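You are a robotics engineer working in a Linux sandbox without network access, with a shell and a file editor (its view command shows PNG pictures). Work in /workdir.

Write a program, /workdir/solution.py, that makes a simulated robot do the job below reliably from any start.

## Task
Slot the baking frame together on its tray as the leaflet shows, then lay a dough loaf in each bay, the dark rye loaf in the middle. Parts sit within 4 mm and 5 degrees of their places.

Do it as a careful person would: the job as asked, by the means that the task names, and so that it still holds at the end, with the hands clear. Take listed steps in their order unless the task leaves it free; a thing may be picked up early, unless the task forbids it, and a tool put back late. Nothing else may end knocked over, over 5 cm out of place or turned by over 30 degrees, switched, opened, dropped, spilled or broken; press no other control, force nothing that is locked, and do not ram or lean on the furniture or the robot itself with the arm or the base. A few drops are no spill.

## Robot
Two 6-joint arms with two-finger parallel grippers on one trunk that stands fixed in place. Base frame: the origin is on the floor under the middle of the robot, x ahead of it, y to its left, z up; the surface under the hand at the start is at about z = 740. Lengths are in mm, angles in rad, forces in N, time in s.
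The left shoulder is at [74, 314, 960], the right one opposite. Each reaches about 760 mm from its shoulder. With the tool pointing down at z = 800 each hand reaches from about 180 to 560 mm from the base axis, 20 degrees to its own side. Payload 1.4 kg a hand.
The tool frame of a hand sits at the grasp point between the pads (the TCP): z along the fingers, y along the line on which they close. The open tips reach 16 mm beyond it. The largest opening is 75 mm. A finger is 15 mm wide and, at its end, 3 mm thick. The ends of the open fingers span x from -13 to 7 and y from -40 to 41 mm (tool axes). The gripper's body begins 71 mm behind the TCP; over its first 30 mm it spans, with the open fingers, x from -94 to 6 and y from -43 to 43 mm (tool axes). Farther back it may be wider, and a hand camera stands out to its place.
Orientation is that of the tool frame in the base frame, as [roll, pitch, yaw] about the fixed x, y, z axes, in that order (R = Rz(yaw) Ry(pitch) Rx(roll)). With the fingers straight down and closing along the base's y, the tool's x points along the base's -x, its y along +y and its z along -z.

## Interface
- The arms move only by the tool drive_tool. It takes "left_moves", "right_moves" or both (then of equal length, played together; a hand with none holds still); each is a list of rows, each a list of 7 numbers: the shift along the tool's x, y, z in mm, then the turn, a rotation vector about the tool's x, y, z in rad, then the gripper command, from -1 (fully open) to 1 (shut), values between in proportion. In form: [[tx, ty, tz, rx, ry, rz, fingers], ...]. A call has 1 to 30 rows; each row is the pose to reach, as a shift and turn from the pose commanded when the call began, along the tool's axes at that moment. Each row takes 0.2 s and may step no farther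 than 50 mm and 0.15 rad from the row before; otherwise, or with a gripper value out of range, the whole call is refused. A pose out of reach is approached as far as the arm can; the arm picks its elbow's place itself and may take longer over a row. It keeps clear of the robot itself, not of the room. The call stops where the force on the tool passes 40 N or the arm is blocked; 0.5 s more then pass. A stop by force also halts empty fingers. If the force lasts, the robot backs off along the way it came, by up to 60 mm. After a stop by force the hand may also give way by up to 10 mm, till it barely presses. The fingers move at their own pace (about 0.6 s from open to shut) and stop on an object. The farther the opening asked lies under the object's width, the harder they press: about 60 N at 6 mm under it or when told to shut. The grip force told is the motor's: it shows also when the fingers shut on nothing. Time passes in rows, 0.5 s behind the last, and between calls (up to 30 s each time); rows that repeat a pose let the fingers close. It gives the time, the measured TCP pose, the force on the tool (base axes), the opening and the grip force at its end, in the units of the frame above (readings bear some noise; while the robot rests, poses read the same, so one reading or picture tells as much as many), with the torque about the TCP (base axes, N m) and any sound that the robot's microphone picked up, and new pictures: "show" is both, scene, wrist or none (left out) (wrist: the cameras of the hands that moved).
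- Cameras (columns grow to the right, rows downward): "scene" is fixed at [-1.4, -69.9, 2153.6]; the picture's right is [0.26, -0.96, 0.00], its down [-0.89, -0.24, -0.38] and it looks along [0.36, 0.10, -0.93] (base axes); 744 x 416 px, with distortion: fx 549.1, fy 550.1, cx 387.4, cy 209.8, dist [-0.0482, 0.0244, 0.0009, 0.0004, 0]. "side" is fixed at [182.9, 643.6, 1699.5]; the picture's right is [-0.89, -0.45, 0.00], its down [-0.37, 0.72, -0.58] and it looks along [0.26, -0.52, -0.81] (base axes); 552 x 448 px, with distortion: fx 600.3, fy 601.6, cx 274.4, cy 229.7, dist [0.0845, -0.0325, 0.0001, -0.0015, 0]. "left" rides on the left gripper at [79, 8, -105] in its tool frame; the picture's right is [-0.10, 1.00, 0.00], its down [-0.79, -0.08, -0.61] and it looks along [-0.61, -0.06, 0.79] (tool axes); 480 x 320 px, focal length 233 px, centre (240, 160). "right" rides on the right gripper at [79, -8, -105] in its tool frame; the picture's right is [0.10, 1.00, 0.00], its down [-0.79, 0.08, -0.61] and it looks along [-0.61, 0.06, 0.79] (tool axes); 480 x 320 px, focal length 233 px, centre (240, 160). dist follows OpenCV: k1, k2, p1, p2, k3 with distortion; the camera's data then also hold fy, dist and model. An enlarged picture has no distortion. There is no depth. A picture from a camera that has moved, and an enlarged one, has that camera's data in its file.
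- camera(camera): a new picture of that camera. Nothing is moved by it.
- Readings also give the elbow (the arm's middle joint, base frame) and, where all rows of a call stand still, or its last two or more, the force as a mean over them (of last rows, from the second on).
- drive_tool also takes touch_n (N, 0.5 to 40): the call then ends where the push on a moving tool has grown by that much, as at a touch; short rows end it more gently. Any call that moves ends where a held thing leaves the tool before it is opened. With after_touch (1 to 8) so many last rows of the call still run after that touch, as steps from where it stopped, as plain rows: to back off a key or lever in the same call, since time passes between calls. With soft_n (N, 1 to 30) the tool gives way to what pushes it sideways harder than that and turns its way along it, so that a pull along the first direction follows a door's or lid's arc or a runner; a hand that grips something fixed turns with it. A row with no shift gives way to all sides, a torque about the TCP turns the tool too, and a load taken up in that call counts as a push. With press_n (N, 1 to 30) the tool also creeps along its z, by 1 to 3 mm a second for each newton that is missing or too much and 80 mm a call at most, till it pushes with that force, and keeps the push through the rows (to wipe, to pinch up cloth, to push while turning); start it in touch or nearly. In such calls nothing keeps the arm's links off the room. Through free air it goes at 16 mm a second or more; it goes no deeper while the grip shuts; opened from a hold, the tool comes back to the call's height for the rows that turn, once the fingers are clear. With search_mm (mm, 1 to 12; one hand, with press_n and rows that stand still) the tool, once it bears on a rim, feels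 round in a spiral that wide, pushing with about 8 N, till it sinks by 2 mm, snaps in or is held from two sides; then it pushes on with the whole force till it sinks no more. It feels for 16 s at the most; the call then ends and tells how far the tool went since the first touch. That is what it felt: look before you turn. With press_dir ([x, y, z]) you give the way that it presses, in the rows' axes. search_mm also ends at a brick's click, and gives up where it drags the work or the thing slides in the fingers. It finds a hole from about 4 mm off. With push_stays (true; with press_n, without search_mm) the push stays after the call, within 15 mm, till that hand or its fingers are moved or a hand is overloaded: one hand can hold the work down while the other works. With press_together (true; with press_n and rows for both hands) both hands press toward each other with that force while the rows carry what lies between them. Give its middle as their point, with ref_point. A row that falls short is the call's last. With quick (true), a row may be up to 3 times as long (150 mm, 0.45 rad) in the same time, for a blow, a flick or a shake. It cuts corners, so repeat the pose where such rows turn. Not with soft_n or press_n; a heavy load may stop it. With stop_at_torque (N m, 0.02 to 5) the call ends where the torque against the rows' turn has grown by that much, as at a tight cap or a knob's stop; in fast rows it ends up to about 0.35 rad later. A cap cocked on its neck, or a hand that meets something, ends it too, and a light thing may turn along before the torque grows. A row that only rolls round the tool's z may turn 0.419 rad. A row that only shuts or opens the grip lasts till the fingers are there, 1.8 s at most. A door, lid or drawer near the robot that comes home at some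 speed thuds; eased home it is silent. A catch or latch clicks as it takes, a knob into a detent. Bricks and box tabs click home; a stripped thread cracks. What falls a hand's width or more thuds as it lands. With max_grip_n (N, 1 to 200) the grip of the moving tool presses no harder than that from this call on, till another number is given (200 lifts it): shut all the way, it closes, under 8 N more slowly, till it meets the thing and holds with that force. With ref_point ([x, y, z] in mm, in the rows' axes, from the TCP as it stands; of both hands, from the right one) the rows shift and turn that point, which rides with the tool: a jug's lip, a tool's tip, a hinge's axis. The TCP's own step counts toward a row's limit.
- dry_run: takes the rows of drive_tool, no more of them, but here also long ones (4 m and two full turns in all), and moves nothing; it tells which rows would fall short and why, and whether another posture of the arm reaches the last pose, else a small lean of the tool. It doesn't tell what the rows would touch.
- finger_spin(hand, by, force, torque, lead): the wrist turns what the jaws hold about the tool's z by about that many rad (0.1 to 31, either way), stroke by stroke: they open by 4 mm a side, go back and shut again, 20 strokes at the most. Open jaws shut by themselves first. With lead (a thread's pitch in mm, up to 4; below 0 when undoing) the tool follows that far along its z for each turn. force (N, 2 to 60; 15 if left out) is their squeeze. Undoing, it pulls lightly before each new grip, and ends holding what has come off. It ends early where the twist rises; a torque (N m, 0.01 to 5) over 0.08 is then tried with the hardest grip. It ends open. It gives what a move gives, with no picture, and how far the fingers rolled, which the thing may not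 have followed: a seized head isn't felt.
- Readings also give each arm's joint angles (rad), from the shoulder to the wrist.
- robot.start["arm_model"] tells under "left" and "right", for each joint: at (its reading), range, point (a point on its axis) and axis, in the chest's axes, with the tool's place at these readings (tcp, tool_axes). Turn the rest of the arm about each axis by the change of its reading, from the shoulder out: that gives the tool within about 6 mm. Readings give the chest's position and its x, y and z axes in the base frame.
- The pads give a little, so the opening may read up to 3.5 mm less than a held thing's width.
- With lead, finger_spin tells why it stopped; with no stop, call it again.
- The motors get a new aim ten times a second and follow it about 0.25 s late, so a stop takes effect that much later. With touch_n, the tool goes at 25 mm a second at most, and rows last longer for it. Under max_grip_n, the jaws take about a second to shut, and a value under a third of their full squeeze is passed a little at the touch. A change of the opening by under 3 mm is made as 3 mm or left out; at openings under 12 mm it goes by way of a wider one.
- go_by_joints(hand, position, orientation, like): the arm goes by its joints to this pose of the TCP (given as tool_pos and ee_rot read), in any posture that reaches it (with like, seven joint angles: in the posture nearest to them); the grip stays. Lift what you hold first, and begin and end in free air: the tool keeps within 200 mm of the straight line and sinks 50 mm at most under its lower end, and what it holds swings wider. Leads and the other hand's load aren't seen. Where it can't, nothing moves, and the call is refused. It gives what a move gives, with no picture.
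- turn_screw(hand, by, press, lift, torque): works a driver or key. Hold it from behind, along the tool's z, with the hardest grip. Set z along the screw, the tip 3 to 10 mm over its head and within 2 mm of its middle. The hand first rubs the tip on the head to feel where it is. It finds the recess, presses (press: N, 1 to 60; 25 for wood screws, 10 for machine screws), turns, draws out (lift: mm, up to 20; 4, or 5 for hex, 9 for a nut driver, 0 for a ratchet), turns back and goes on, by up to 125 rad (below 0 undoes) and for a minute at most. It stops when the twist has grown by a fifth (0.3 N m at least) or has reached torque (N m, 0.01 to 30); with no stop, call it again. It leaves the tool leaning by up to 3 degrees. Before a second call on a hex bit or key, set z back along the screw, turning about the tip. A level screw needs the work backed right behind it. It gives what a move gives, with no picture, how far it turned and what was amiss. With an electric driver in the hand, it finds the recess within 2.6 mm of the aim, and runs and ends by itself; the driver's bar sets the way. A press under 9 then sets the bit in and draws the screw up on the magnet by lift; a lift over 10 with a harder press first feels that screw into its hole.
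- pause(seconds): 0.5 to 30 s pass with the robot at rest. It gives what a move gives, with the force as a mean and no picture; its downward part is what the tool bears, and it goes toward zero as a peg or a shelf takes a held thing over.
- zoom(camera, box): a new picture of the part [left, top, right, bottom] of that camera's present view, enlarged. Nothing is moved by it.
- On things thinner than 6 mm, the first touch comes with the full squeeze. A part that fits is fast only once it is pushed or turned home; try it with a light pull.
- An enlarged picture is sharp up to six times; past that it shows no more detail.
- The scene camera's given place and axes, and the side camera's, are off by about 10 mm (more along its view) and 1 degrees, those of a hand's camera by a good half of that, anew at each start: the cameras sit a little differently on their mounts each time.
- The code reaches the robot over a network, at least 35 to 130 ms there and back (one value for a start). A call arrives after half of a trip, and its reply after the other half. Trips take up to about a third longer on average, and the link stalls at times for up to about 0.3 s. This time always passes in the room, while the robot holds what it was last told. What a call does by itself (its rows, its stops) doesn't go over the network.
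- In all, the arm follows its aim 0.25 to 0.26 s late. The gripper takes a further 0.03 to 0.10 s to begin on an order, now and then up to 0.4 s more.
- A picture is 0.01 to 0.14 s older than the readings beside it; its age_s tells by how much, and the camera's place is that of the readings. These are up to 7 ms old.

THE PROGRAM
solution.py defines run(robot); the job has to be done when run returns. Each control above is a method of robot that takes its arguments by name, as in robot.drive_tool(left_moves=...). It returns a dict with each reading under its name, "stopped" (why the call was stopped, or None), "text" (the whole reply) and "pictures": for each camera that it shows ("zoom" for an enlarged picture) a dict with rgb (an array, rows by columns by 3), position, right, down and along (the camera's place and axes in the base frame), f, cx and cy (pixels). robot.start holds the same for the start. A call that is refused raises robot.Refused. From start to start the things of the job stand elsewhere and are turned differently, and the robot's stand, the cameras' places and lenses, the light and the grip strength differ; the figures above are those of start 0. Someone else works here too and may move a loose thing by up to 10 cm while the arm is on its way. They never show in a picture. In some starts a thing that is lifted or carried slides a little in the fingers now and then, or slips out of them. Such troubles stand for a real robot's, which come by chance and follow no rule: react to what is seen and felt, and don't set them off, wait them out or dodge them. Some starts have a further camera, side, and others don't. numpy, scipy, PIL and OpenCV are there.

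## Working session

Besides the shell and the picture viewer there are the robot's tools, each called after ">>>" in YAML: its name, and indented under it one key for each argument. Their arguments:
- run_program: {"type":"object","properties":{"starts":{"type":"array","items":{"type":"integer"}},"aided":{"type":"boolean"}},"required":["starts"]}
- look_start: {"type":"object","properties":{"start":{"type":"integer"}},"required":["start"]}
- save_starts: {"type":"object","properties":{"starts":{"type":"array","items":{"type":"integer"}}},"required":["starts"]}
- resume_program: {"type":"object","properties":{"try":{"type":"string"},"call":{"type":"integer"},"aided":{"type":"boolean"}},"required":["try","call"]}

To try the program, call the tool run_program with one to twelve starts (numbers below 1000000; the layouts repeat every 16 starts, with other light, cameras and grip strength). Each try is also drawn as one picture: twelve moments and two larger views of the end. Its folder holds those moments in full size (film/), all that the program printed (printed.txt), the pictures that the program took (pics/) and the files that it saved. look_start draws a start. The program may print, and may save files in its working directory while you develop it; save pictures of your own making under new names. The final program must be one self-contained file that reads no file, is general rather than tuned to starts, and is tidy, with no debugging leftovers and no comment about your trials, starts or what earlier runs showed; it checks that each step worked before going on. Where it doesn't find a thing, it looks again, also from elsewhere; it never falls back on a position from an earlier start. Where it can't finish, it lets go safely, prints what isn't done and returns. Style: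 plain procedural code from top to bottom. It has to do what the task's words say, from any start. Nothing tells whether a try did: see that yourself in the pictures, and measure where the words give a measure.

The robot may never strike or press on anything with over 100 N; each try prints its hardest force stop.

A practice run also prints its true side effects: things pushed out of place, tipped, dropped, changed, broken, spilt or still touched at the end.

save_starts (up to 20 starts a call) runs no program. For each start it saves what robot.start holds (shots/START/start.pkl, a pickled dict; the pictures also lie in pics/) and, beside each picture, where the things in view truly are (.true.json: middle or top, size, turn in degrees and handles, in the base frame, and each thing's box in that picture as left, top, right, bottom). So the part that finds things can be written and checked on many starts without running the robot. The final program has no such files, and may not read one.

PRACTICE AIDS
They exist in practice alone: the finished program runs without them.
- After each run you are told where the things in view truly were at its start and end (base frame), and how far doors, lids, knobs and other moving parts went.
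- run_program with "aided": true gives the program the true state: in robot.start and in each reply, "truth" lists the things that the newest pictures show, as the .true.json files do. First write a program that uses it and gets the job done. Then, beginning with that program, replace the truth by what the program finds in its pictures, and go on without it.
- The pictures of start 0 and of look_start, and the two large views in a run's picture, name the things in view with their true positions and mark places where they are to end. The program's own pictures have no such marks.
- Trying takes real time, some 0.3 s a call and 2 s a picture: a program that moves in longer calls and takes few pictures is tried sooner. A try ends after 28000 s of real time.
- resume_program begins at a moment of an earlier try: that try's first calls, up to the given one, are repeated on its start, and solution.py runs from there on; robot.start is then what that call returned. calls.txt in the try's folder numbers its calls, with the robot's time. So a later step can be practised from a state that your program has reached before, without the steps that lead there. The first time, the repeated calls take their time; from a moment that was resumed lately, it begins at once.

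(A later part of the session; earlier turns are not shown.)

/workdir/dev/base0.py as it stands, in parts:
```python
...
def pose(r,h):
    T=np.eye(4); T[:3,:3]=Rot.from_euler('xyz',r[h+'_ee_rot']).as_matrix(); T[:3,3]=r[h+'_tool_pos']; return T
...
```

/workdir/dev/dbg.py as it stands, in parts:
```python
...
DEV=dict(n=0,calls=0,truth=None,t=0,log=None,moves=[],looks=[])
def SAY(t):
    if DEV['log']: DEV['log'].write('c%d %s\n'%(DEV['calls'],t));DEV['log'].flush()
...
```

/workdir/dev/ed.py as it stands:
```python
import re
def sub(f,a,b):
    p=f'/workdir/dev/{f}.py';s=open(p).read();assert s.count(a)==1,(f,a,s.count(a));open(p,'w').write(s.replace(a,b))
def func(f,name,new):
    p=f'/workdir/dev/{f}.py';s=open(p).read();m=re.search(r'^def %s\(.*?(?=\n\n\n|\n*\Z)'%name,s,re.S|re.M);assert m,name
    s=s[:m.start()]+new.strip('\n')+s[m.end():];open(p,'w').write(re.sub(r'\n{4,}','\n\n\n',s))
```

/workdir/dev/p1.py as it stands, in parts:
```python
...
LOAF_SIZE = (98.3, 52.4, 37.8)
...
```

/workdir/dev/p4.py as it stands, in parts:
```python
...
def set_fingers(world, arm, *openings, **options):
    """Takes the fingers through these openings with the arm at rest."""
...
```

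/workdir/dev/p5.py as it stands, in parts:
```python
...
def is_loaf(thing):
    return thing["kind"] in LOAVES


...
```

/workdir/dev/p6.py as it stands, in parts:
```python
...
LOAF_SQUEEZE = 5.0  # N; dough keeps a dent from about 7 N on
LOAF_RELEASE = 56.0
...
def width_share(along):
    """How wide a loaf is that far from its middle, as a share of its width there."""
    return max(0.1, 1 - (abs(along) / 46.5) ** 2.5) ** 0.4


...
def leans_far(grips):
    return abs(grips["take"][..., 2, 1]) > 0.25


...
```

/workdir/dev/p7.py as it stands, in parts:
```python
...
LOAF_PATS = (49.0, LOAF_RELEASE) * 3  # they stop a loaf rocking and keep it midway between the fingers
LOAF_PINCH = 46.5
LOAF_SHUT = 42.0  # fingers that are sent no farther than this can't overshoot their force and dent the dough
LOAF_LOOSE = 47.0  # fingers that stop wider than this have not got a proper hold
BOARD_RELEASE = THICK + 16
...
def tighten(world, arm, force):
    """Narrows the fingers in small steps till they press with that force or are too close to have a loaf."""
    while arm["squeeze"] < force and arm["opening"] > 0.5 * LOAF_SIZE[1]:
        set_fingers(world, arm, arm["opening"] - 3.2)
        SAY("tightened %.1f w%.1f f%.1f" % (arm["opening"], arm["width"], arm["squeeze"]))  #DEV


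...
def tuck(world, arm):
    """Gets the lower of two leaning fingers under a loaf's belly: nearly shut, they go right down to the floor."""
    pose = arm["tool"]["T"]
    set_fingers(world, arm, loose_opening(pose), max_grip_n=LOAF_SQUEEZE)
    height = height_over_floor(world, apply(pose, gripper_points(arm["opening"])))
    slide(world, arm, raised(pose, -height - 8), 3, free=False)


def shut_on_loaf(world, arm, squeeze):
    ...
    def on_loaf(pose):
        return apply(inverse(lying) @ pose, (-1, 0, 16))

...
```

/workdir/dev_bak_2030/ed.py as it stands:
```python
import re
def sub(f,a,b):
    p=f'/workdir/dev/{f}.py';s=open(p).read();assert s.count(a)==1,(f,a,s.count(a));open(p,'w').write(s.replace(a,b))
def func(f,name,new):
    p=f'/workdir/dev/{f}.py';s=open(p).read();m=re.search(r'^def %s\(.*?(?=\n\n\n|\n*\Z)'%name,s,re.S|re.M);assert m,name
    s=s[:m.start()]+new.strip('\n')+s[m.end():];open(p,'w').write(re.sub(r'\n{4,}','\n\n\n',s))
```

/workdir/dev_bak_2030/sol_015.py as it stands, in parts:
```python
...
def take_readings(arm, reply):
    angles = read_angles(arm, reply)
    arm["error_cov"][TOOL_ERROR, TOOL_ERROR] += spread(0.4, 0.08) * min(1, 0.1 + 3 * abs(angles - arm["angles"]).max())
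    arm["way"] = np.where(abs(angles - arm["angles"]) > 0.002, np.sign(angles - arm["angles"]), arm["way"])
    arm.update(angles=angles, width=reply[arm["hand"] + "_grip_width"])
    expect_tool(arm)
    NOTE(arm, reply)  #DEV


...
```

```bash
cd /workdir; cat dev/p6.py; grep -n "squeeze" dev/p[1-5].py; sed -n 1,75p dev/p4.py
```

```text
# ---------------------------------------------------------------- choosing a grip

BOARD_BITE = 15.0
LOAF_SQUEEZE = 5.0  # N; dough keeps a dent from about 7 N on
LOAF_RELEASE = 56.0
LOAF_TIPS = 9.0  # height of the fingertips on a loaf
LOAF_FALL = 15.0  # the fingers stop short in a bay, and the loaf sinks this much at most
FINGER_WAIST = (6, 0, -17)  # up to here the fingers, open round a loaf, fit into a bay
STANDING = 0.55  # the cosine of the slant beyond which a board counts as fallen
HALF_TURN = upright(0, 0, 0, np.pi)


def gripper_points(width):
    """Points on the edges of the fingers, the palm and the camera, in the tool's axes."""
    blocks = gripper_blocks(width)[:9]
    edges = np.linspace(blocks[:, :4], blocks[:, 4:], 3).reshape(-1, 3)
    camera = np.linspace(HAND_CAMERA[[0, 1, 4, 5]], HAND_CAMERA[[2, 3, 6, 7]], 5).reshape(-1, 3)
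    return np.vstack([edges, camera, np.linspace(blocks[8, 1], blocks[8, 3], 7)])


def board_grip(shift, tilt, lean):
    """The tool in a board's axes before and after the fingers shut; they swing the board into their own plane."""
    height = HEIGHT - BOARD_BITE
    return dict(take=tool_pose(-shift, 0, height * np.cos(lean) + 7 * abs(np.sin(lean)), 0, tilt, lean),
                held=tool_pose(-shift, 0, height, 0, tilt), span=THICK,
                opening=THICK / np.cos(lean) + 31 * abs(np.tan(lean)) + 14)


def loaf_grip(shift, tilt, lean, tips=LOAF_TIPS):
    """The tool in a loaf's axes, with the fingertips just under its belly."""
    height = max(tips, 23 * abs(np.sin(lean))) + 16 * np.cos(tilt) * np.cos(lean)
    back = shift + 12 * np.sin(tilt) - 8 * np.sin(lean) ** 2
    pose = tool_pose(-back, (LOAF_SIZE[2] / 2 - height) * np.tan(lean), height, 0, tilt, lean)
    opening = 60.0 if lean or tilt < -0.5 else 70.0
    return dict(take=pose, held=pose, span=LOAF_SIZE[1], opening=opening, squeeze=LOAF_SQUEEZE)


def width_share(along):
    """How wide a loaf is that far from its middle, as a share of its width there."""
    return max(0.1, 1 - (abs(along) / 46.5) ** 2.5) ** 0.4


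def end_grip(shift, tilt, lean):
    """A light grip near an end of a loaf, and where the tool is on the loaf once that has swung over in the fingers."""
    swung = loaf_grip(-shift, tilt - np.sign(shift) * 35 * DEG, 0, 12)
    return dict(loaf_grip(shift, tilt, lean, 12), held=swung["held"], opening=58.0, squeeze=3.0)


def flat_grip(shift, tilt, lean):
    """The tool over the middle of a fallen board, with a fingertip on either of its long edges."""
    height = 16 * np.cos(tilt) + 7 * abs(np.sin(tilt)) - THICK / 2
    pose = tool_pose(-shift - 12 * np.sin(tilt), 0, height, 0, tilt, lean)
    return dict(take=pose, held=pose, span=HEIGHT, opening=68.0)


def tooth_grip(end, side, heading, tilt, skew):
    """The tool over a fallen board, with one fingertip in its last slot and the other beyond its end."""
    tips = (end, side * (HEIGHT - SLOT_DEPTH) / 2, 1 - THICK / 2)
    take, held = (tool_pose(*tips, heading + angle, tilt) @ frame((-6, 0, -16)) for angle in (skew, 0))
    opening, cost = TOOTH + 8.5, 4 + 6 * tilt + 20 * abs(skew)
    return dict(take=take, held=held, span=TOOTH, opening=opening, points=gripper_points(opening), cost=cost)


def stacked(grips):
    return {key: np.array([grip[key] for grip in grips]) for key in grips[0]}


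def grip_table(make_grip, shifts, scale, tilts, leans):
    """The ways to take a thing, from either end, and what speaks against each. The first shift is the best."""
    grips = []
    for shift, tilt, lean in itertools.product(shifts, np.array(tilts) * DEG, np.array(leans) * DEG):
        grip = make_grip(shift, tilt, lean)
        grip["points"] = gripper_points(grip["opening"])
        slant = (tilt / 0.35) ** 2 + abs(lean) / 0.07 + 8 * (abs(lean) > 0.7)
        grip["cost"] = ((shift - shifts[0]) / scale) ** 2 + slant
        grips += [grip, dict(grip, take=HALF_TURN @ grip["take"], held=HALF_TURN @ grip["held"])]
    return stacked(grips)


TILTS, LEANS = (0, 8, 16, 24, 32, 39, 45, -8, -16, -24, -32, -39), range(-42, 43, 6)
GRIPS = {"long": grip_table(board_grip, (0, 20, -20, 70, 105), 35, TILTS, LEANS),
         "cross": grip_table(board_grip, (20, 5, -15, -35, 40), 35, TILTS, LEANS),
         **dict.fromkeys(LOAVES, grip_table(loaf_grip, (3, -2), 3, TILTS, LEANS))}
END_GRIPS = grip_table(end_grip, (22, -22), 99, TILTS, LEANS)
FORKS = grip_table(lambda *how: dict(loaf_grip(*how), opening=OPEN), (3,), 3, (24, 32, 39, 45), range(-18, 19, 6))
FLAT_GRIPS = {"long": grip_table(flat_grip, (-20, 20, -70, 70, 105), 60, TILTS, (0, -6, 6)),
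              "cross": grip_table(flat_grip, (-36, 42, -20, 20), 60, TILTS, (0, -6, 6))}


def pick(grips, which):
    return {key: values[which] for key, values in grips.items()}


def leans_far(grips):
    return abs(grips["take"][..., 2, 1]) > 0.25


def stance(thing, slight=0.1):
    """The pose in which a thing is taken. A loaf's roll, and a slight pitch, show too little to go by them."""
    T = thing["T"]
    if not is_loaf(thing):
        return T
    pitch = -np.arcsin(T[2, 0]) * (abs(T[2, 0]) > slight)
    return frame(middle(thing), turn(UP * yaw_of(T)) @ turn((0, pitch, 0))) @ frame(-UP * LOAF_SIZE[2] / 2)


def pose_costs(world, arm, thing, poses, points, least_room=0.07, lift=30):
    """What speaks against each tool pose: little room for the joints, there or that much higher, and things near."""
    read = inverse(stand(arm)) @ poses
    room = np.minimum(solve_angles(arm, read)[1], solve_angles(arm, raised(read, lift))[1] + 0.02)
    costs = np.where(room > least_room, 4 * ramp(room, 0.25, 0.07) ** 2, np.inf)
    which = np.flatnonzero(room > least_room)
    poses, points = poses[which], np.broadcast_to(points, (len(poses),) + points.shape[-2:])[which]
    cloud = points @ poses[:, :3, :3].swapaxes(1, 2) + poses[:, None, :3, 3]
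    back = poses[:, None, :3, 2] / poses[:, None, 2:3, 2]
    heights = cloud[..., 2] - floor_at(world, cloud) + 7 * (points[..., 2] > 10)
    gaps = [np.maximum(heights, np.where(is_loaf(thing) & (points[..., 2] > 0), -2, -np.inf))]
    gaps += [np.linalg.norm((cloud + 30 * back - foot(arm))[..., :2], axis=-1) - 75]
    gaps += [distance_to(t, cloud) for t in others_than(world, thing)
             if t["kind"] != "tray" and distance_to(t, poses[:, :3, 3]).min(initial=999) < 160]
    gap = np.min(gaps, (0, 2), initial=99)
    costs[which] += np.where(gap > -3, 3 * (np.maximum(0, 7 - gap) / 5) ** 2, np.inf)
    gap = np.min([distance_to(beam(arm), cloud + height * back) for height in (0, 25, 50)], (0, 2), initial=99)
    costs[which] += np.where(gap > 11, 25 * ramp(gap, 25, 11), np.inf)
    return costs


def swing_cost(thing, start, goal):
    return (np.linalg.norm(step_between(start, goal)[3:]) * thing["shape"]["size"][0] / 250) ** 2


def grips_for(thing, snug):
    """A snug goal leaves the fingers just their own room, so the tool may not lean there, nor tilt far."""
    grips = GRIPS[thing["kind"]]
    tilt, lean = -np.arcsin(grips["take"][:, 2, :2].T) / DEG
    plain = (abs(tilt) < 25) & (abs(lean) < 1) & (tilt > (-9 if is_loaf(thing) else -25))
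    return pick(grips, plain) if snug else grips


def ways_to_take(world, thing, start, grips):
    """For each hand, the best grips by which it can take the thing at start. Those like one that failed cost more."""
    poses, ways = start @ grips["take"], []
    for arm in world["arms"]:
        costs = grips["cost"] + pose_costs(world, arm, thing, poses, grips["points"])
        for pose in arm["failed"]:
            costs += 7 * np.exp(-np.sum(((poses - pose) / (0.35, 0.35, 0.35, 40)) ** 2, (1, 2)))
        which = np.argsort(costs)[:min(120, np.isfinite(costs).sum())]
        if len(which):
            ways.append((arm, dict(pick(grips, which), cost=costs[which])))
    return ways


def plan_move(world, thing, start, goal, snug=False, ways=None):
    """The cheapest way for one hand to take the thing at start and put it at goal; its cost is infinite without one."""
    opened = gripper_points(20 if snug else thing["shape"]["size"][1] + 12)
    best = dict(cost=np.inf)
    for arm, grips in ways_to_take(world, thing, start, grips_for(thing, snug)) if ways is None else ways:
        for end in (np.eye(4), HALF_TURN):
            costs = pose_costs(world, arm, thing, raised(goal, 3) @ end @ grips["held"], opened, lift=62)
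            costs += grips["cost"] + swing_cost(thing, start, goal @ end)
            if goal[2, 3] > FRAME_TOP - 5:
                costs += np.where(abs(grips["held"][:, 2, 1]) < 0.01, 12, np.inf)
            if costs.min() < best["cost"]:
                best = dict(pick(grips, costs.argmin()), arm=arm, thing=thing, end=end, cost=costs.min())
    return best


def plan_direct(world, things, goal, snug):
    return min((plan_move(world, thing, stance(thing), goal, snug) for thing in things), key=lambda p: p["cost"])


def free_spots(world, thing, run_out=6):
    """Poses at which the thing can be set down on the table or the plank, within the ground that is known to bear."""
    length, width, _ = thing["shape"]["size"]
    footprint = box(np.linspace(-1, 1, 15) * (length / 2 + run_out), np.linspace(-1, 1, 5) * (width / 2 + 10), (8,))
    spots = np.array([upright(x, y, 0, k * np.pi / 8) for x, y in GRID[::12, ::12].reshape(-1, 2) for k in range(8)])
    points = footprint @ spots[:, :3, :3].swapaxes(1, 2) + spots[:, None, :3, 3]
    floors = floor_at(world, points)
    spots[:, 2, 3] = floors.max(1)
    points[..., 2] += floors
    free = (world["ground"].find_simplex(points[..., :2]) >= 0) & (floors == floors[:, :1])
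    for other in others_than(world, thing):
        free &= distance_to(other, points) > 6
    return list(np.random.default_rng(0).permutation(spots[free.all(1)])[:400])


def crossings(world):
    """Poses at which a loaf can rest for a moment on the frame, where two of its boards cross."""
    return [place_on_tray(world, "long", 0.93 * y) @ upright(0.97 * x, 0, HEIGHT, yaw)
            for y in SLOTS["cross"] for x in SLOTS["long"] for yaw in np.arange(4) * np.pi / 4]


def plan_detour(world, things, goal, snug, further=1):
    """A move of one of the things to a spot from which it can go on to the goal with a new grip or the other hand."""
    spots = free_spots(world, things[0]) + (crossings(world) if snug else [])
    plain = grips_for(things[0], True)
    onward = [plan_move(world, things[0], spot, goal, snug, ways_to_take(world, things[0], spot, plain))["cost"]
              for spot in spots]
    best = dict(cost=np.inf)
    for thing in things:
        ways = ways_to_take(world, thing, stance(thing), grips_for(thing, False))
        least = min([grips["cost"][0] for _, grips in ways], default=np.inf)
        for k in np.argsort(onward):
            if least + onward[k] < best["cost"] - 1:
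                plan = plan_move(world, thing, stance(thing), spots[k], ways=ways)
                plan["cost"] += onward[k] + np.linalg.norm((spots[k] - thing["T"])[:3, 3]) / 150
                best = min(best, dict(plan, spot=spots[k]), key=lambda p: p["cost"])
    if best["cost"] == np.inf and further and min(onward, default=np.inf) < np.inf:
        return plan_detour(world, things, spots[np.argmin(onward)], False, further - 1)
    return best


def plan_aside(world, loaf, grips, run_out):
    """How a hand can take a loaf by one of these grips, and the free strip on which it can lay it down."""
    ways = ways_to_take(world, loaf, stance(loaf), grips)
    best = dict(cost=np.inf)
    for spot in free_spots(world, loaf, run_out):
        plan = plan_move(world, loaf, stance(loaf), spot, ways=ways)
        plan["cost"] += np.linalg.norm(spot[:3, 3] - middle(loaf)) / 80
        best = min(best, dict(plan, spot=spot), key=lambda p: p["cost"])
    return best


def plan_swivel(world, arm, loaf):
    """The steps by which open fingers, set askew round a loaf, turn it on the spot till it points at the arm."""
    lying, outward = stance(loaf), middle(loaf) - foot(arm)
    off = (np.arctan2(outward[1], outward[0]) - yaw_of(lying) + np.pi / 2) % np.pi - np.pi / 2
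    steps = []
    for angle in np.sign(off) * np.arange(30 * DEG, abs(off) + 30 * DEG, 15 * DEG):
        poses = upright(*lying[:3, 3], yaw_of(lying) + angle) @ FORKS["take"]
        costs = FORKS["cost"] + pose_costs(world, arm, loaf, poses, FORKS["points"], 0.05)
        if costs.min() == np.inf:
            break
        steps.append(dict(pick(dict(FORKS, take=inverse(lying) @ poses), costs.argmin()), arm=arm, thing=loaf))
        steps[-1]["note"] = desc(dict(pick(FORKS, costs.argmin()), arm=arm, cost=costs.min()))  #DEV
    return steps


def bay_grips(loaf):
    """The shallow grips for which a bay leaves room."""
    tips = FRAME_TOP - 33 - stance(loaf)[2, 3]
    return grip_table(lambda *how: dict(loaf_grip(*how, tips), opening=LOAF_RELEASE), (0,), 3, (0, 8, 16, -8), (0,))


def takeover_costs(world, taker, board, poses, givers, homes, least_room):
    """What speaks against each plain grip on a board in the air: by the giver's pose on it, by its pose, by grip.

    The grip also has to serve for setting the board down, on one of its homes or on a free spot.
    """
    grips = grips_for(board, True)
    clouds = grips["points"] @ grips["take"][:, :3, :3].swapaxes(1, 2) + grips["take"][:, None, :3, 3]
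    gaps = np.array([KDTree(apply(T, gripper_points(HEIGHT + 10))).query(clouds)[0].min(1) for T in givers])
    costs = [pose_costs(world, taker, board, T @ grips["take"], grips["points"], least_room, 70) for T in poses]
    onward = [pose_costs(world, taker, board, spot @ end @ grips["held"], grips["points"], 0.12, 62)
              for spot in homes + free_spots(world, board)[:30] for end in (np.eye(4), HALF_TURN)]
    costs = np.array(costs) + grips["cost"] + np.min(onward + [np.full(len(clouds), 40)], 0)
    return np.where(gaps > 25, 8 * ramp(gaps, 50, 25), np.inf)[:, None] + costs


def is_fallen(thing):
    return not is_loaf(thing) and abs(thing["T"][2, 2]) < STANDING


def fallen_grips(board, face):
    """The ways to take a board that has fallen on that face. Those on its end teeth reach much farther out."""
    kind, flat = board["kind"], FLAT_GRIPS[board["kind"]]
    side = face if kind == "long" else -face
    teeth = stacked([tooth_grip(end * (LENGTH[kind] - TOOTH), side, *angles) for end in (-0.5, 0.5)
                     for angles in box((-90, 90), range(25, 50, 4), (0, -10, 10)) * DEG])
    grips = {key: np.concatenate([flat[key], teeth[key]]) for key in flat}
    lying = frame(UP * HEIGHT / 2, turn((face * np.pi / 2, 0, 0)))
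    return dict(grips, take=lying @ grips["take"], held=lying @ grips["held"])


def plan_handover(world, board, homes):
    """How one hand can take a fallen board and hold it up aslant, so that the other can take it by its upper edge."""
    face = -np.sign(board["T"][2, 1])
    aslant = np.array([upright(x, y, work_top(world) + 60, yaw) @ frame(R=turn((-face * np.pi / 4, 0, 0)))
                       for x, y, yaw in box((340, 400, 460), (0, -90, 90), np.arange(16) * np.pi / 8)])
    best = dict(cost=np.inf)
    for giver, grips in ways_to_take(world, board, board["T"], fallen_grips(board, face)):
        taker, grips = next(arm for arm in world["arms"] if arm is not giver), pick(grips, slice(20))
        poses = aslant[aslant[:, 1, 2] * SIDE[taker["hand"]] > 0.4]
        costs = np.sort(takeover_costs(world, taker, board, poses, grips["held"], homes, 0.15))[..., :3].mean(2)
        for row, held, points, cost in zip(costs, grips["held"], grips["points"], grips["cost"]):
            row += cost + pose_costs(world, giver, board, poses @ held, points, 0.12, 70)
        if costs.min() < best["cost"]:
            how, where = np.unravel_index(costs.argmin(), costs.shape)
            best = dict(pick(grips, how), arm=giver, taker=taker, thing=board, pose=poses[where], cost=costs.min())
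    return best
dev/p3.py:151:               width=start[hand + "_grip_width"], squeeze=0.0, tool=tool, camera=camera, held=None, failed=[],
dev/p4.py:23:    arm.update(angles=angles, width=reply[arm["hand"] + "_grip_width"], squeeze=reply[arm["hand"] + "_grip_force"])


# ---------------------------------------------------------------- arm motion

def raised(T, height):
    return frame(UP * height) @ T


def backed(tool, height):
    """The tool drawn back along its fingers till it is that much higher."""
    return tool @ frame(UP * height / min(tool[2, 2], -0.5))


def tool_pose(x, y, z, heading, tilt=0.0, lean=0.0):
    """The tool pointing down, its camera behind; tilt swings the tips ahead, lean to the left."""
    return frame((x, y, z), turn(UP * heading) @ turn((lean, 0, 0)) @ turn((0, -tilt, 0)) @ TOOL_DOWN)


def take_readings(arm, reply):
    angles = read_angles(arm, reply)
    arm["error_cov"][TOOL_ERROR, TOOL_ERROR] += spread(0.4, 0.08) * min(1, 0.1 + 3 * abs(angles - arm["angles"]).max())
    arm["way"] = np.where(abs(angles - arm["angles"]) > 0.002, np.sign(angles - arm["angles"]), arm["way"])
    arm.update(angles=angles, width=reply[arm["hand"] + "_grip_width"], squeeze=reply[arm["hand"] + "_grip_force"])
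    expect_tool(arm)
    NOTE(arm, reply)  #DEV


def anchor(world, arm):
    """Commands the pose that the arm has, so that the rows which follow start from a known command."""
    T = links(arm, arm["angles"])[0]
    try:
        reply = world["robot"].go_by_joints(hand=arm["hand"], position=T[:3, 3].tolist(),
                                            orientation=Rotation.from_matrix(T[:3, :3]).as_euler("xyz").tolist(),
                                            like=np.insert(arm["angles"] * arm["signs"] + SQUARE, 2, 0).tolist())
    except world["robot"].Refused:
        return
    arm.update(command=arm["angles"], anchored=True)
    take_readings(arm, reply)


def drive(world, arm, moves, **options):
    """One call of drive_tool. Tells whether it ran to its end; if not, both arms forget their commands."""
    reply = world["robot"].drive_tool(**{arm["hand"] + "_moves": moves}, **options)
    take_readings(arm, reply)
    if reply["stopped"]: SAY("STOPPED " + reply["stopped"][:75])  #DEV
    if "out of reach" in reply["text"]: SAY("SHORT " + reply["text"].split("out of reach")[1][36:].split("\n")[0])  #DEV
    trailing = abs(arm["command"] - arm["angles"]).max()
    if not reply["stopped"] and "out of reach" not in reply["text"] and trailing < 0.12:
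        return True
    for halted in world["arms"]:
        take_readings(halted, reply)
        halted.update(command=halted["angles"], anchored=False)
    return False


def tool_row(step, opening):
    return [*map(float, step), float(1 - 2 * opening / OPEN)]


def send(world, arm, commands):
    """Drives through a list of joint commands. Tells whether the arm went through all of them."""
    rows = [arm["command"]]
    for command in commands:
        step = step_between(links(arm, rows[-1])[0], links(arm, command)[0])
        count = 1 + int(max(np.linalg.norm(step[:3]) / 40, np.linalg.norm(step[3:]) / 0.12))
        rows += list(np.linspace(rows[-1], command, count + 1)[1:])
    for first in range(1, len(rows), 30):
        origin, batch = links(arm, arm["command"])[0], rows[first:first + 30]
        steps = [step_between(origin, links(arm, command)[0]) for command in batch]
        arm["command"] = batch[-1]
        if not drive(world, arm, [tool_row(step, arm["opening"]) for step in steps]):
            return False
    return True
```

```bash
cd /workdir; diff dev_bak_1620/p7.py dev/p7.py | head -220
```

```text
6a7
> LOAF_SHUT = 42.0  # fingers that are sent no farther than this can't overshoot their force and dent the dough
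38a40,46
> def tighten(world, arm, force):
>     """Narrows the fingers in small steps till they press with that force or are too close to have a loaf."""
>     while arm["squeeze"] < force and arm["opening"] > 0.5 * LOAF_SIZE[1]:
>         set_fingers(world, arm, arm["opening"] - 3.2)
>         SAY("tightened %.1f w%.1f f%.1f" % (arm["opening"], arm["width"], arm["squeeze"]))  #DEV
> 
> 
42c50,52
<     if thing and not 0.55 < arm["width"] / thing["shape"]["size"][abs(thing["T"][1, :3]).argmax()] < 1.3:
---
>     if thing and is_loaf(thing):
>         tighten(world, arm, 1.2)
>     if thing and not 0.55 < arm["width"] / thing["span"] < 1.3:
53c63,64
<     return backed(pose, max(height, 1 - height_over_floor(world, apply(pose, plan["points"]))))
---
>     height = max(height, 1 - height_over_floor(world, apply(pose, plan["points"])))
>     return raised(pose, height) if is_fallen(plan["thing"]) else backed(pose, height)
91a103,113
> def shut_on_loaf(world, arm, squeeze):
>     opening = LOAF_SHUT - 3 * abs(arm["tool"]["T"][2, 1])
>     set_fingers(world, arm, opening, max_grip_n=squeeze)
>     if arm["width"] > LOAF_LOOSE:
>         SAY("regrip w%.1f" % arm["width"])  #DEV
>         set_fingers(world, arm, LOAF_RELEASE)
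>         set_fingers(world, arm, opening)
>     SAY("shut %.1f w%.1f f%.1f" % (arm["opening"], arm["width"], arm["squeeze"]))  #DEV
>     tighten(world, arm, squeeze / 2)
> 
> 
97,103c119,124
<     if is_loaf(thing) and leans_far(plan):
<         tuck(world, arm)
<     set_fingers(world, arm, 0, max_grip_n=float(plan.get("squeeze", 200)))
<     if is_loaf(thing) and arm["width"] > LOAF_LOOSE:
<         SAY("regrip w%.1f" % arm["width"])  #DEV
<         set_fingers(world, arm, LOAF_RELEASE)
<         set_fingers(world, arm, 0)
---
>     if is_loaf(thing):
>         if leans_far(plan):
>             tuck(world, arm)
>         shut_on_loaf(world, arm, float(plan["squeeze"]))
>     else:
>         set_fingers(world, arm, 0, max_grip_n=200)
105c126
<     thing.update(T=nudge(np.eye(4), slip) @ inverse(plan["held"]), parent=arm["tool"], level=False)
---
>     thing.update(T=nudge(np.eye(4), slip) @ inverse(plan["held"]), parent=arm["tool"], span=plan["span"], level=False)
186c207
<     SAY("in hand " + fs(step_between(DEV["held"], thing["T"])) + " w%.1f" % arm["width"])  #DEV
---
>     SAY("in hand " + fs(step_between(DEV["held"], thing["T"])) + " w%.1f f%.1f" % (arm["width"], arm["squeeze"]))  #DEV
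221c242
<     drive(world, arm, [[*(depth * down).tolist(), 0, 0, 0, 1] for depth in depths], touch_n=15)
---
>     drive(world, arm, [tool_row((*depth * down, 0, 0, 0), arm["opening"]) for depth in depths], touch_n=15)
281c302
<         costs = takeover_costs(world, taker, board, [placed(board)], [inverse(board["T"])], 0.1).ravel()
---
>         costs = takeover_costs(world, taker, board, [placed(board)], [inverse(board["T"])], homes, 0.1).ravel()
285a307
>         SAY(desc(takeover))  #DEV
287c309
<             let_go(world, giver, OPEN)
---
>             let_go(world, giver, min(OPEN, 1.4 * plan["span"]))
301c323
<     withdraw(world, giver)
---
>     rise(world, giver)
424c446
<         pinch = LOAF_PINCH * width_share(on_loaf(pose)[0]) * flat
---
>         pinch = (LOAF_PINCH if flat else LOAF_SHUT) * width_share(on_loaf(pose)[0])
457c479
< MOST_RIGHTINGS = 10
---
> MOST_RIGHTINGS = 12
520,529c542,547
< def right_boards(world):
<     """Tries to stand a fallen board up. Tells whether it did try."""
<     for board in [t for t in of_kind(world, *LENGTH) if abs(t["T"][2, 2]) < 0.55]:
<         if world["rightings"] < MOST_RIGHTINGS and (plan := plan_handover(world, board))["cost"] < np.inf:
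<             SAY("== stand up %s %s %s" % (board["kind"], desc(plan), fmt(plan["pose"])))  #DEV
<             vacant = [p for p in FRAME[:2] if p[0] == board["kind"] and not (occupant(world, *p) or crosses_in(world))]
<             stand_up(world, plan, [goal_for(world, *place) for place in vacant])
<             world["rightings"] += 2
<             return True
<     return False
---
> def homes_for(world, board):
>     """The poses on the tray at which a board that is being stood up can be set down."""
>     if board["kind"] != "long" or crosses_in(world):
>         return []
>     vacant = [goal_for(world, *place) for place in FRAME[:2] if not occupant(world, *place)]
>     return vacant + [place_on_tray(world, "long", 0)]
532,550c550,568
< def right_loaves(world):
<     """Makes one move toward righting a loaf that fell on its back or into a wrong bay. Tells whether it made one."""
<     for loaf in of_kind(world, *LOAVES):
<         bay = next((bay for bay in BAYS if lies_at(world, loaf, *bay) and middle(loaf)[2] < FRAME_TOP - 15), None)
<         if world["rightings"] >= MOST_RIGHTINGS or not (loaf["overturned"] or (bay and bay[0] != loaf["kind"])):
<             continue
<         if bay and sideways(offset(loaf, goal_for(world, *bay))) > 3:
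<             nudge_loaf(world, loaf, goal_for(world, *bay))
<             look_again(world, loaf)
<         elif not bay and (plan := plan_aside(world, loaf, END_GRIPS, 35))["cost"] < 25:
<             SAY("== turn over %s %s" % (desc(plan), fmt(plan["spot"])))  #DEV
<             turn_over(world, plan)
<         elif (plan := plan_aside(world, loaf, bay_grips(loaf) if bay else GRIPS[loaf["kind"]], 6))["cost"] < np.inf:
<             SAY("== aside %s %s" % (desc(plan), fmt(plan["spot"])))  #DEV
<             carry(world, plan, lambda: plan["spot"], [])
<             look_again(world, loaf)
<         else:
<             continue
<         world["rightings"] += 1
---
> def clear_way(world, board, cost):
>     """Moves a long side over to the other place if that eases standing the board up. Tells whether it did try."""
>     near, far = sorted(FRAME[:2], key=lambda place: distance_to(board, place_on_tray(world, *place)[:3, 3]))
>     other, goal = occupant(world, *near), place_on_tray(world, *far)
>     if not other or occupant(world, *far) or crosses_in(world):
>         return False
>     cleared = dict(world, things=others_than(world, other) + [dict(other, T=goal)])
>     plan = plan_direct(world, [other], goal, False)
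>     if plan["cost"] == np.inf or plan_handover(cleared, board, homes_for(cleared, board))["cost"] + 2 >= cost:
>         return False
>     SAY("== clear " + desc(plan))  #DEV
>     carry(world, plan, lambda: place_on_tray(world, *far), of_kind(world, "tray"))
>     return True
> 
> 
> def right_board(world, board):
>     """Makes one move toward standing a fallen board up. Tells whether it made one."""
>     plan = plan_handover(world, board, homes_for(world, board))
>     if clear_way(world, board, plan["cost"]):
551a570,603
>     if plan["cost"] < np.inf:
>         SAY("== stand up %s %s%.0f span %.0f %s" % (board["kind"], plan["arm"]["hand"], plan["cost"], plan["span"], fmt(plan["pose"])))  #DEV
>         stand_up(world, plan, homes_for(world, board))
>     return plan["cost"] < np.inf
> 
> 
> def right_loaf(world, loaf):
>     """Makes one move toward righting a loaf that fell on its back or into a wrong bay. Tells whether it made one."""
>     bay = next((bay for bay in BAYS if lies_at(world, loaf, *bay) and middle(loaf)[2] < FRAME_TOP - 15), None)
>     if not (loaf["overturned"] or (bay and bay[0] != loaf["kind"])):
>         return False
>     if bay and sideways(offset(loaf, goal_for(world, *bay))) > 3:
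>         nudge_loaf(world, loaf, goal_for(world, *bay))
>         look_again(world, loaf)
>     elif not bay and (plan := plan_aside(world, loaf, END_GRIPS, 35))["cost"] < 25:
>         SAY("== turn over %s %s" % (desc(plan), fmt(plan["spot"])))  #DEV
>         turn_over(world, plan)
>     elif (plan := plan_aside(world, loaf, bay_grips(loaf) if bay else GRIPS[loaf["kind"]], 6))["cost"] < np.inf:
>         SAY("== aside %s %s" % (desc(plan), fmt(plan["spot"])))  #DEV
>         carry(world, plan, lambda: plan["spot"], [])
>         look_again(world, loaf)
>     else:
>         return False
>     return True
> 
> 
> def right_things(world, loaves_too):
>     """Makes one move toward righting what has fallen. Tells whether it made one."""
>     for thing in of_kind(world, *LENGTH) + of_kind(world, *LOAVES) * loaves_too:
>         if world["rightings"] >= MOST_RIGHTINGS:
>             break
>         if right_loaf(world, thing) if is_loaf(thing) else is_fallen(thing) and right_board(world, thing):
>             world["rightings"] += 1
>             return True
573c625
<     if right_boards(world) or (kind in LOAVES and right_loaves(world)):
---
>     if right_things(world, kind in LOAVES):
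584c636
<     things = [t for t in others_than(world, *used) if t["kind"] == kind and stance(t)[2, 2] >= 0.55]
---
>     things = [t for t in others_than(world, *used) if t["kind"] == kind and stance(t)[2, 2] >= STANDING]
628c680
<     """Looks the work over closely with all cameras."""
---
>     """Looks the work over closely with all cameras. A loaf is sought anew, as a shift along it hardly shows."""
634c686,689
<         refresh(world, views + fixed_views(world, surroundings([tray])))
---
>         views += fixed_views(world, surroundings([tray]))
>         refresh(world, views)
>         for loaf in [t for t in of_kind(world, *LOAVES) if t["level"]]:
>             follow_thing(world, views, loaf, 3)
```

```bash
cd /workdir; sed -n 75,266p dev/p4.py; sed -n 425,460p dev_bak_1620/p7.py
```

```text
def lead(arm, angles, way):
    """The command that brings the joints, turning that way, to these angles against friction and weight."""
    T, points, axes = links(arm, angles)
    extra = abs(joint_loads(T, points, axes)) - USUAL_LOAD
    command = angles + arm["sag"] + SAG_GROWTH * extra + way * (arm["band"] + BAND_GROWTH * extra)
    if arm["held"]:
        command -= WEIGHT[arm["held"]["kind"]] * levers(apply(T, key_points(arm).mean(0)), points, axes) / STIFFNESS
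    return np.clip(command, arm["limits"][:, 0] + 0.005, arm["limits"][:, 1] - 0.005)


def follow(world, arm, path, free=True):
    """Goes through a list of joint angles. Where the way is free, it learns how far the joints trail."""
    first = last = arm["angles"]
    way, commands = np.zeros(6), []
    for angles in path:
        way = np.where(abs(angles - last) > 1e-4, np.sign(angles - last), way)
        if not commands:
            commands.append(lead(arm, last, 0.8 * way))
        commands.append(lead(arm, angles, way))
        last = angles
    done = send(world, arm, commands + commands[-1:] * 2)
    if done and free and abs(last - arm["angles"]).max() < 0.025:
        short = np.clip(last - arm["angles"], -0.01, 0.01)
        short *= np.where(abs(arm["angles"] - first) < 0.002, 0.5, 0.25)
        arm["band"] = np.clip(arm["band"] + short * way, 0.4 * DEAD_BAND, 1.8 * DEAD_BAND)
        arm["sag"] = np.clip(arm["sag"] + short * abs(way), SAG - DEAD_BAND, SAG + DEAD_BAND)
    return done


def eased(length, pace):
    """Shares of a way of that length, row by row, with a gentle start and end."""
    t = np.linspace(0, 1, 2 + int(1.5 * length / pace))[1:]
    return t * t * (3 - 2 * t)


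def nearest_angles(arm, pose):
    """Like angles_for, but a pose at the limit of the arm's reach is moved toward the shoulder or away from it."""
    angles, room = angles_for(arm, pose)
    if room > 0.04:
        return angles, room
    outward = unit((pose[:3, 3] - foot(arm)) * (1, 1, 0))
    read = pose @ inverse(true_pose(arm, angles)) @ links(arm, angles)[0]
    angles, rooms = solve_angles(arm, np.array([frame(d * outward) for d in sorted(range(-50, 51), key=abs)]) @ read)
    best = np.minimum(rooms, 0.04).argmax()
    return angles[best], rooms[best]


def slide(world, arm, pose, pace=12, free=True):
    """Moves the tool to the pose in a straight line."""
    start = true_pose(arm, arm["angles"])
    step = step_between(start, pose)
    length = max(np.linalg.norm(step[:3]), 250 * np.linalg.norm(step[3:]))
    path = [nearest_angles(arm, nudge(start, share * step))[0] for share in eased(length, pace)]
    return follow(world, arm, path, free)


def dip(world, arm, pose):
    """Lowers the held thing's foot a little way with the elbow at rest, whose jerks would throw it off its line."""
    T, points, axes = links(arm, arm["angles"])
    point = arm["held"]["T"][:3, 3]
    rates = joint_rates(frame(apply(T, point)), points, axes) * np.outer((1, 1, 1, 20, 20, 20), (1, 1, 0, 1, 1, 1))
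    shift = apply(pose, point) - apply(arm["tool"]["T"], point)
    step = np.linalg.pinv(rates)[:, :3] @ shift
    return follow(world, arm, [arm["angles"] + share * step for share in eased(np.linalg.norm(shift), 4)], free=False)


def key_points(arm, scale=1.0):
    """In the tool's axes, the corners of what it holds, scaled about its middle, or else of its fingertips."""
    if not arm["held"]:
        return box((-20, 7), (-arm["opening"] / 2, arm["opening"] / 2), (-10, 16))
    points = corners(arm["held"], arm["held"]["T"])
    return points.mean(0) + scale * (points - points.mean(0))


def aim_points(arm):
    """The points by which the tool is steered. A loaf's place matters more than its turn."""
    return key_points(arm, 0.5 if arm["held"] and is_loaf(arm["held"]) else 1.0)


def miss(arm, pose, upward=0.3):
    """How far the aim points are from where this pose has them; upward is the weight of their height."""
    points = aim_points(arm)
    return np.linalg.norm((apply(pose, points) - apply(arm["tool"]["T"], points)) * (1, 1, upward), axis=1).max()


def settle(world, arm, pose, within, upward=0.3, tries=7, free=True):
    """Nudges joints until the readings put the tool at the pose. The big joints move in jerks, so they are spared.

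    Tells whether it is near the pose; from farther off it doesn't try, as something must be in the way.
    """
    choices = np.array(list(itertools.product((0, 1), repeat=6)))[1:]
    for attempt in range(tries):
        expect_tool(arm)
        if not within * (1 + 0.12 * attempt) < miss(arm, pose, upward) < 10:
            break
        T, points, axes = links(arm, arm["angles"])
        keys = aim_points(arm)
        rates = (np.cross(axes, apply(T, keys)[:, None] - points) * (1, 1, upward)).swapaxes(1, 2).reshape(-1, 6)
        wanted = ((apply(pose, keys) - apply(arm["tool"]["T"], keys)) * (1, 1, upward)).ravel()
        steps = np.array([np.linalg.solve(A.T @ A + 900 * np.eye(6), A.T @ wanted) for A in rates * choices[:, None]])
        costs = np.sum((steps @ rates.T - wanted) ** 2, 1) + choices @ np.sum((rates * STEP_SCATTER) ** 2, 0)
        if not follow(world, arm, [arm["angles"] + steps[costs.argmin()]], free):
            return False
    return miss(arm, pose, upward) < 10


def work_top(world):
    return max([FRAME_TOP] + [corners(t)[:, 2].max() for t in world["things"] if not t["parent"]])


def hand_points(arm, pose):
    """The corners of the hand and its load."""
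    return apply(pose, np.vstack([key_points(arm), gripper_blocks(arm["width"]).reshape(-1, 3), HAND_CAMERA]))


def over_beam(arm, pose):
    """How far the hand's points lie behind the beam's front, within its ends and under its top."""
    x, y, z = apply(inverse(beam(arm)["T"]), hand_points(arm, pose)).T
    front, end, top = corners(beam(arm), np.eye(4)).max(0)
    return front - x, end - abs(y), top - z


def keep_clear(world, arm, pose):
    """The pose, moved so that the hand and its load pass over the work and round the arm's foot and the beam."""
    pose = raised(pose, max(0, work_top(world) + (48 if arm["held"] else 28) - hand_points(arm, pose)[:, 2].min()))
    outward = unit((pose[:3, 3] - foot(arm)) * (1, 1, 0))
    ahead, aside = np.array([outward, np.cross(UP, outward)]) @ (hand_points(arm, pose) - foot(arm)).T
    pose = frame(outward * max(0, ((95 - ahead) * ramp(abs(aside), 110, 50)).max())) @ pose
    behind, within, under = over_beam(arm, pose)
    push = (behind + 22) * ramp(within, -45, -20) * ramp(under, -55, -30)
    return frame((max(0, push.max()), 0, 0)) @ pose


def rise(world, arm):
    """Lifts the hand and its load clear of the work, after drawing them from under the beam. Tells whether it did."""
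    behind, within, under = over_beam(arm, arm["tool"]["T"])
    caught = (behind > -6) & (within > -6) & (under > 0)
    if caught.any():
        ways = [(behind[caught].max() + 14, 0, 7), (0, SIDE[arm["hand"]] * (within[caught].max() + 14), 7)]
        outside = frame(min(ways, key=np.linalg.norm)) @ arm["tool"]["T"]
        if not slide(world, arm, outside, 5, free=False) and arm["held"]:
            return False
    pose = arm["tool"]["T"]
    for _ in range(3):
        short = (keep_clear(world, arm, arm["tool"]["T"]) - arm["tool"]["T"])[:3, 3]
        if np.linalg.norm(short) < 9:
            return True
        pose = frame(short) @ pose
        if not slide(world, arm, pose, free=False):
            if arm["held"]:
                return False
            pose = arm["tool"]["T"]
    return miss(arm, keep_clear(world, arm, arm["tool"]["T"]), 1) < 22


def travel(world, arm, pose, opening=None):
    """Rises and goes across to the pose, or to above it, with the fingers taking a new opening."""
    for _ in range(1 if arm["held"] else 3):
        if not rise(world, arm):
            return False
        if not arm["anchored"]:
            anchor(world, arm)
        arm["opening"] = opening or arm["opening"]
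        first, last = arm["angles"], nearest_angles(arm, keep_clear(world, arm, pose))[0]
        start, end = true_pose(arm, first)[:3, 3], true_pose(arm, last)[:3, 3]
        path = []
        for share in eased(max(np.linalg.norm(end - start), 250 * abs(last - first).max()), 32):
            curved = true_pose(arm, first + share * (last - first))
            straight = frame(start + share * (end - start), curved[:3, :3])
            angles, room = nearest_angles(arm, keep_clear(world, arm, straight))
            path.append(angles if room > 0 else nearest_angles(arm, keep_clear(world, arm, curved))[0])
        if follow(world, arm, path):
            return True
    return False


def set_fingers(world, arm, *openings, **options):
    """Takes the fingers through these openings with the arm at rest."""
    moves = []
    for before, opening in zip((arm["width"],) + openings, openings):
        moves += [tool_row(np.zeros(6), opening)] * min(7, 3 + int(abs(opening - before) / 8))
    arm["opening"] = openings[-1]
    drive(world, arm, moves, **options)


def park(world, arm):
    """Takes the arm aside, out of the other arm's way and of the fixed cameras' view."""
    side = SIDE[arm["hand"]]
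    pose = tool_pose(170, side * 540, TABLE + 230, side * 40 * DEG)
    if miss(arm, pose) > 40:
        travel(world, arm, pose)
        set_fingers(world, arm, *LOAF_PATS[:4 * flat], pinch, max_grip_n=LOAF_SQUEEZE)
        if along == places[-1]:
            ahead = (arm["tool"]["T"] - pose)[:3, 3] @ goal[:3, 0] + on_loaf(pose)[0]
            pose = reach_into_bay(goal, R, apply(goal, (ahead, 0, LOAF_TIPS)))[0]
            if miss(arm, pose, 1) > 6:
                slide(world, arm, pose, 3, free=False)
            settle(world, arm, pose, 0.8, 0.5, 4, free=False)
            SAY("nudged " + fs(step_between(pose, arm["tool"]["T"])) + " w%.1f" % arm["width"])  #DEV
        set_fingers(world, arm, LOAF_RELEASE)
        set_fingers(world, arm, *LOAF_PATS)
    withdraw(world, arm)


def follow_work(world, arm):
    """Finds the tray again if it has been moved, and takes what stands on it along."""
    tray = of_kind(world, "tray")[0]
    if not is_seen(tray):
        views = fixed_views(world, QUARTERS[0])
        found = detect(views, "tray", [arm["held"]])
        if found:
            shift = aligned(found["T"], tray["T"]) @ inverse(tray["T"])
            for thing in [t for t in others_than(world, arm["held"]) if distance_to(tray, t["T"][:3, 3]) < 5]:
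                thing["T"] = shift @ thing["T"]
                follow_thing(world, views, thing, 3)


# ---------------------------------------------------------------- the job

FRAME = [("long", y) for y in SLOTS["cross"]] + [("cross", x) for x in SLOTS["long"]]
BAYS = [("white", 88.0), ("rye", 0.0), ("white", -88.0)]
PLACES = FRAME + BAYS
MOST_TRIES = 16
MOST_RIGHTINGS = 10
MOST_SWIVELS = 4
NAMES = {"long": "long side", "cross": "cross board", "white": "white loaf", "rye": "rye loaf"}
```

```bash
cd /workdir; cp -r dev dev_bak_2240 2>/dev/null; cat > /tmp/e1.py <<'EOF'
exec(open('/workdir/dev/ed.py').read())
sub('p7','''LOAF_PINCH = 46.5
LOAF_SHUT = 42.0  # fingers that are sent no farther than this can't overshoot their force and dent the dough
''','')
sub('p7','''def tighten(world, arm, force):
    """Narrows the fingers in small steps till they press with that force or are too close to have a loaf."""
    while arm["squeeze"] < force and arm["opening"] > 0.5 * LOAF_SIZE[1]:
        set_fingers(world, arm, arm["opening"] - 3.2)
        SAY("tightened %.1f w%.1f f%.1f" % (arm["opening"], arm["width"], arm["squeeze"]))  #DEV


''','')
sub('p7','''    if thing and is_loaf(thing):
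        tighten(world, arm, 1.2)
''','')
sub('p7','''def shut_on_loaf(world, arm, squeeze):
    opening = LOAF_SHUT - 3 * abs(arm["tool"]["T"][2, 1])
    set_fingers(world, arm, opening, max_grip_n=squeeze)
    if arm["width"] > LOAF_LOOSE:
        SAY("regrip w%.1f" % arm["width"])  #DEV
        set_fingers(world, arm, LOAF_RELEASE)
        set_fingers(world, arm, opening)
    SAY("shut %.1f w%.1f f%.1f" % (arm["opening"], arm["width"], arm["squeeze"]))  #DEV
    tighten(world, arm, squeeze / 2)


''','')
sub('p7','''    if is_loaf(thing):
        if leans_far(plan):
            tuck(world, arm)
        shut_on_loaf(world, arm, float(plan["squeeze"]))
    else:
        set_fingers(world, arm, 0, max_grip_n=200)
''','''    if is_loaf(thing) and leans_far(plan):
        tuck(world, arm)
    set_fingers(world, arm, 0, max_grip_n=float(plan.get("squeeze", 200)))
    if is_loaf(thing) and arm["width"] > LOAF_LOOSE:
        SAY("regrip w%.1f" % arm["width"])  #DEV
        set_fingers(world, arm, LOAF_RELEASE)
        set_fingers(world, arm, 0)
    if is_loaf(thing): SAY("shut w%.1f f%.1f" % (arm["width"], arm["squeeze"]))  #DEV
''')
sub('p7','''        pinch = (LOAF_PINCH if flat else LOAF_SHUT) * width_share(on_loaf(pose)[0])
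        set_fingers(world, arm, *LOAF_PATS[:4 * flat], pinch, max_grip_n=LOAF_SQUEEZE)
''','''        if flat:
            set_fingers(world, arm, *LOAF_PATS[:4], max_grip_n=LOAF_PINCH)
        set_fingers(world, arm, 0, max_grip_n=LOAF_PINCH)
''')
sub('p6','''LOAF_SQUEEZE = 5.0  # N; dough keeps a dent from about 7 N on
''','''LOAF_PINCH, LOAF_SQUEEZE, LOAF_CLASP = 3.0, 4.0, 5.0  # N; dough keeps a dent from about 7 N on
''')
sub('p6','''    return dict(take=pose, held=pose, span=LOAF_SIZE[1], opening=opening, squeeze=LOAF_SQUEEZE)
''','''    squeeze = LOAF_CLASP if leans_far(dict(take=pose)) else LOAF_SQUEEZE
    return dict(take=pose, held=pose, span=LOAF_SIZE[1], opening=opening, squeeze=squeeze)
''')
sub('p6','opening=58.0, squeeze=3.0)','opening=58.0, squeeze=LOAF_PINCH)')
sub('p6','''def leans_far(grips):
    return abs(grips["take"][..., 2, 1]) > 0.25


''','')
sub('p6','''def loaf_grip(shift''','''def leans_far(pose):
    return abs(pose[2, 1]) > 0.25


def loaf_grip(shift''')
sub('p6','leans_far(dict(take=pose))','leans_far(pose)')
sub('p4','''    arm.update(angles=angles, width=reply[arm["hand"] + "_grip_width"], squeeze=reply[arm["hand"] + "_grip_force"])
''','''    arm.update(angles=angles, width=reply[arm["hand"] + "_grip_width"])
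    arm["squeeze"] = reply[arm["hand"] + "_grip_force"]  #DEV
''')
EOF
python /tmp/e1.py; grep -n "leans_far" dev/*.py | grep -v "^dev/p6.py.*def"; sed -n 145,156p dev/p3.py; grep -n "LOAF_SQUEEZE\|LOAF_PINCH\|LOAF_CLASP" dev/p*.py; cat dev/exp_grip.py
```

```text
dev/exp.py:8:        if left<=0 or plan['cost']>12 or leans_far(plan): continue
dev/exp_grip.py:8:        if left<=0 or plan['cost']>12 or leans_far(plan): continue
dev/p6.py:41:    squeeze = LOAF_CLASP if leans_far(pose) else LOAF_SQUEEZE
dev/p7.py:97:    if is_loaf(thing) and leans_far(plan):
dev/p7.py:591:    if is_loaf(loaf) and leans_far(detour) and not is_over_tray(world, loaf) and world["swivels"] < MOST_SWIVELS:
    arm = arm_geometry(start, hand)
    angles, picture = read_angles(arm, start), start["pictures"][hand]
    tool = node(links(arm, angles)[0], None)
    mount = inverse(tool["T"]) @ camera_pose(picture)
    camera = node(mount, spread((4, 4, 8), 0.35), tool, gains=colour_cast([picture]))
    arm.update(angles=angles, command=angles, anchored=False, way=np.zeros(6), band=DEAD_BAND, sag=SAG, opening=OPEN,
               width=start[hand + "_grip_width"], squeeze=0.0, tool=tool, camera=camera, held=None, failed=[],
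               error=0 * ERROR_SPREAD, error_cov=np.diag(ERROR_SPREAD ** 2))
    return arm


def stand(arm):
dev/p6.py:6:LOAF_PINCH, LOAF_SQUEEZE, LOAF_CLASP = 3.0, 4.0, 5.0  # N; dough keeps a dent from about 7 N on
dev/p6.py:41:    squeeze = LOAF_CLASP if leans_far(pose) else LOAF_SQUEEZE
dev/p6.py:53:    return dict(loaf_grip(shift, tilt, lean, 12), held=swung["held"], opening=58.0, squeeze=LOAF_PINCH)
dev/p7.py:87:    set_fingers(world, arm, loose_opening(pose), max_grip_n=LOAF_SQUEEZE)
dev/p7.py:427:            set_fingers(world, arm, *LOAF_PATS[:4], max_grip_n=LOAF_PINCH)
dev/p7.py:428:        set_fingers(world, arm, 0, max_grip_n=LOAF_PINCH)
# experiment: which way of closing dents a loaf
WAYS=dict(U2=[((0,),2)],U3=[((0,),3)],U4=[((0,),4)],U5=[((0,),5)],U1=[((0,),1)])
def assemble(world):
    left,f,k=300,open('grips.txt','w'),np.random.randint(7)
    goal=raised(place_on_tray(world,'rye',0),8)
    for loaf in sorted(of_kind(world,*LOAVES),key=lambda t:abs(np.linalg.norm((middle(t)-foot(world['arms'][1]))[:2])-380)):
        plan=plan_move(world,loaf,loaf['T'],raised(loaf['T'],30),False)
        if left<=0 or plan['cost']>12 or leans_far(plan): continue
        arm=plan['arm'];make_way(world,arm)
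        if approach(world,plan):
            free=[];print('loaf',loaf['kind'],desc(plan),file=f)
            while left>0:
                left-=1;k+=1;name=list(WAYS)[k%len(WAYS)];t=DEV['t'];stop=''
                for ws,g in WAYS[name]:
                    rows=[tool_row(np.zeros(6),w) for w in ws+ws[-1:]*2]
                    r=world['robot'].drive_tool(**{arm['hand']+'_moves':rows},max_grip_n=g);stop+='!' if r['stopped'] else '.'
                w,n=r[arm['hand']+'_grip_width'],r[arm['hand']+'_grip_force'];free.append(w+n/0.95)
                dent=len(free)>5 and max(free[-2:])<np.median(free[:5])-2.5
                print(name,w,n,'%.1f'%(DEV['t']-t),stop,'DENT'*int(dent),file=f,flush=True)
                world['robot'].drive_tool(**{arm['hand']+'_moves':[tool_row(np.zeros(6),68)]},max_grip_n=200)
                if dent: break
            arm.update(command=arm['angles'],anchored=False);set_fingers(world,arm,70)
        withdraw(world,arm)
def report(world): pass
```

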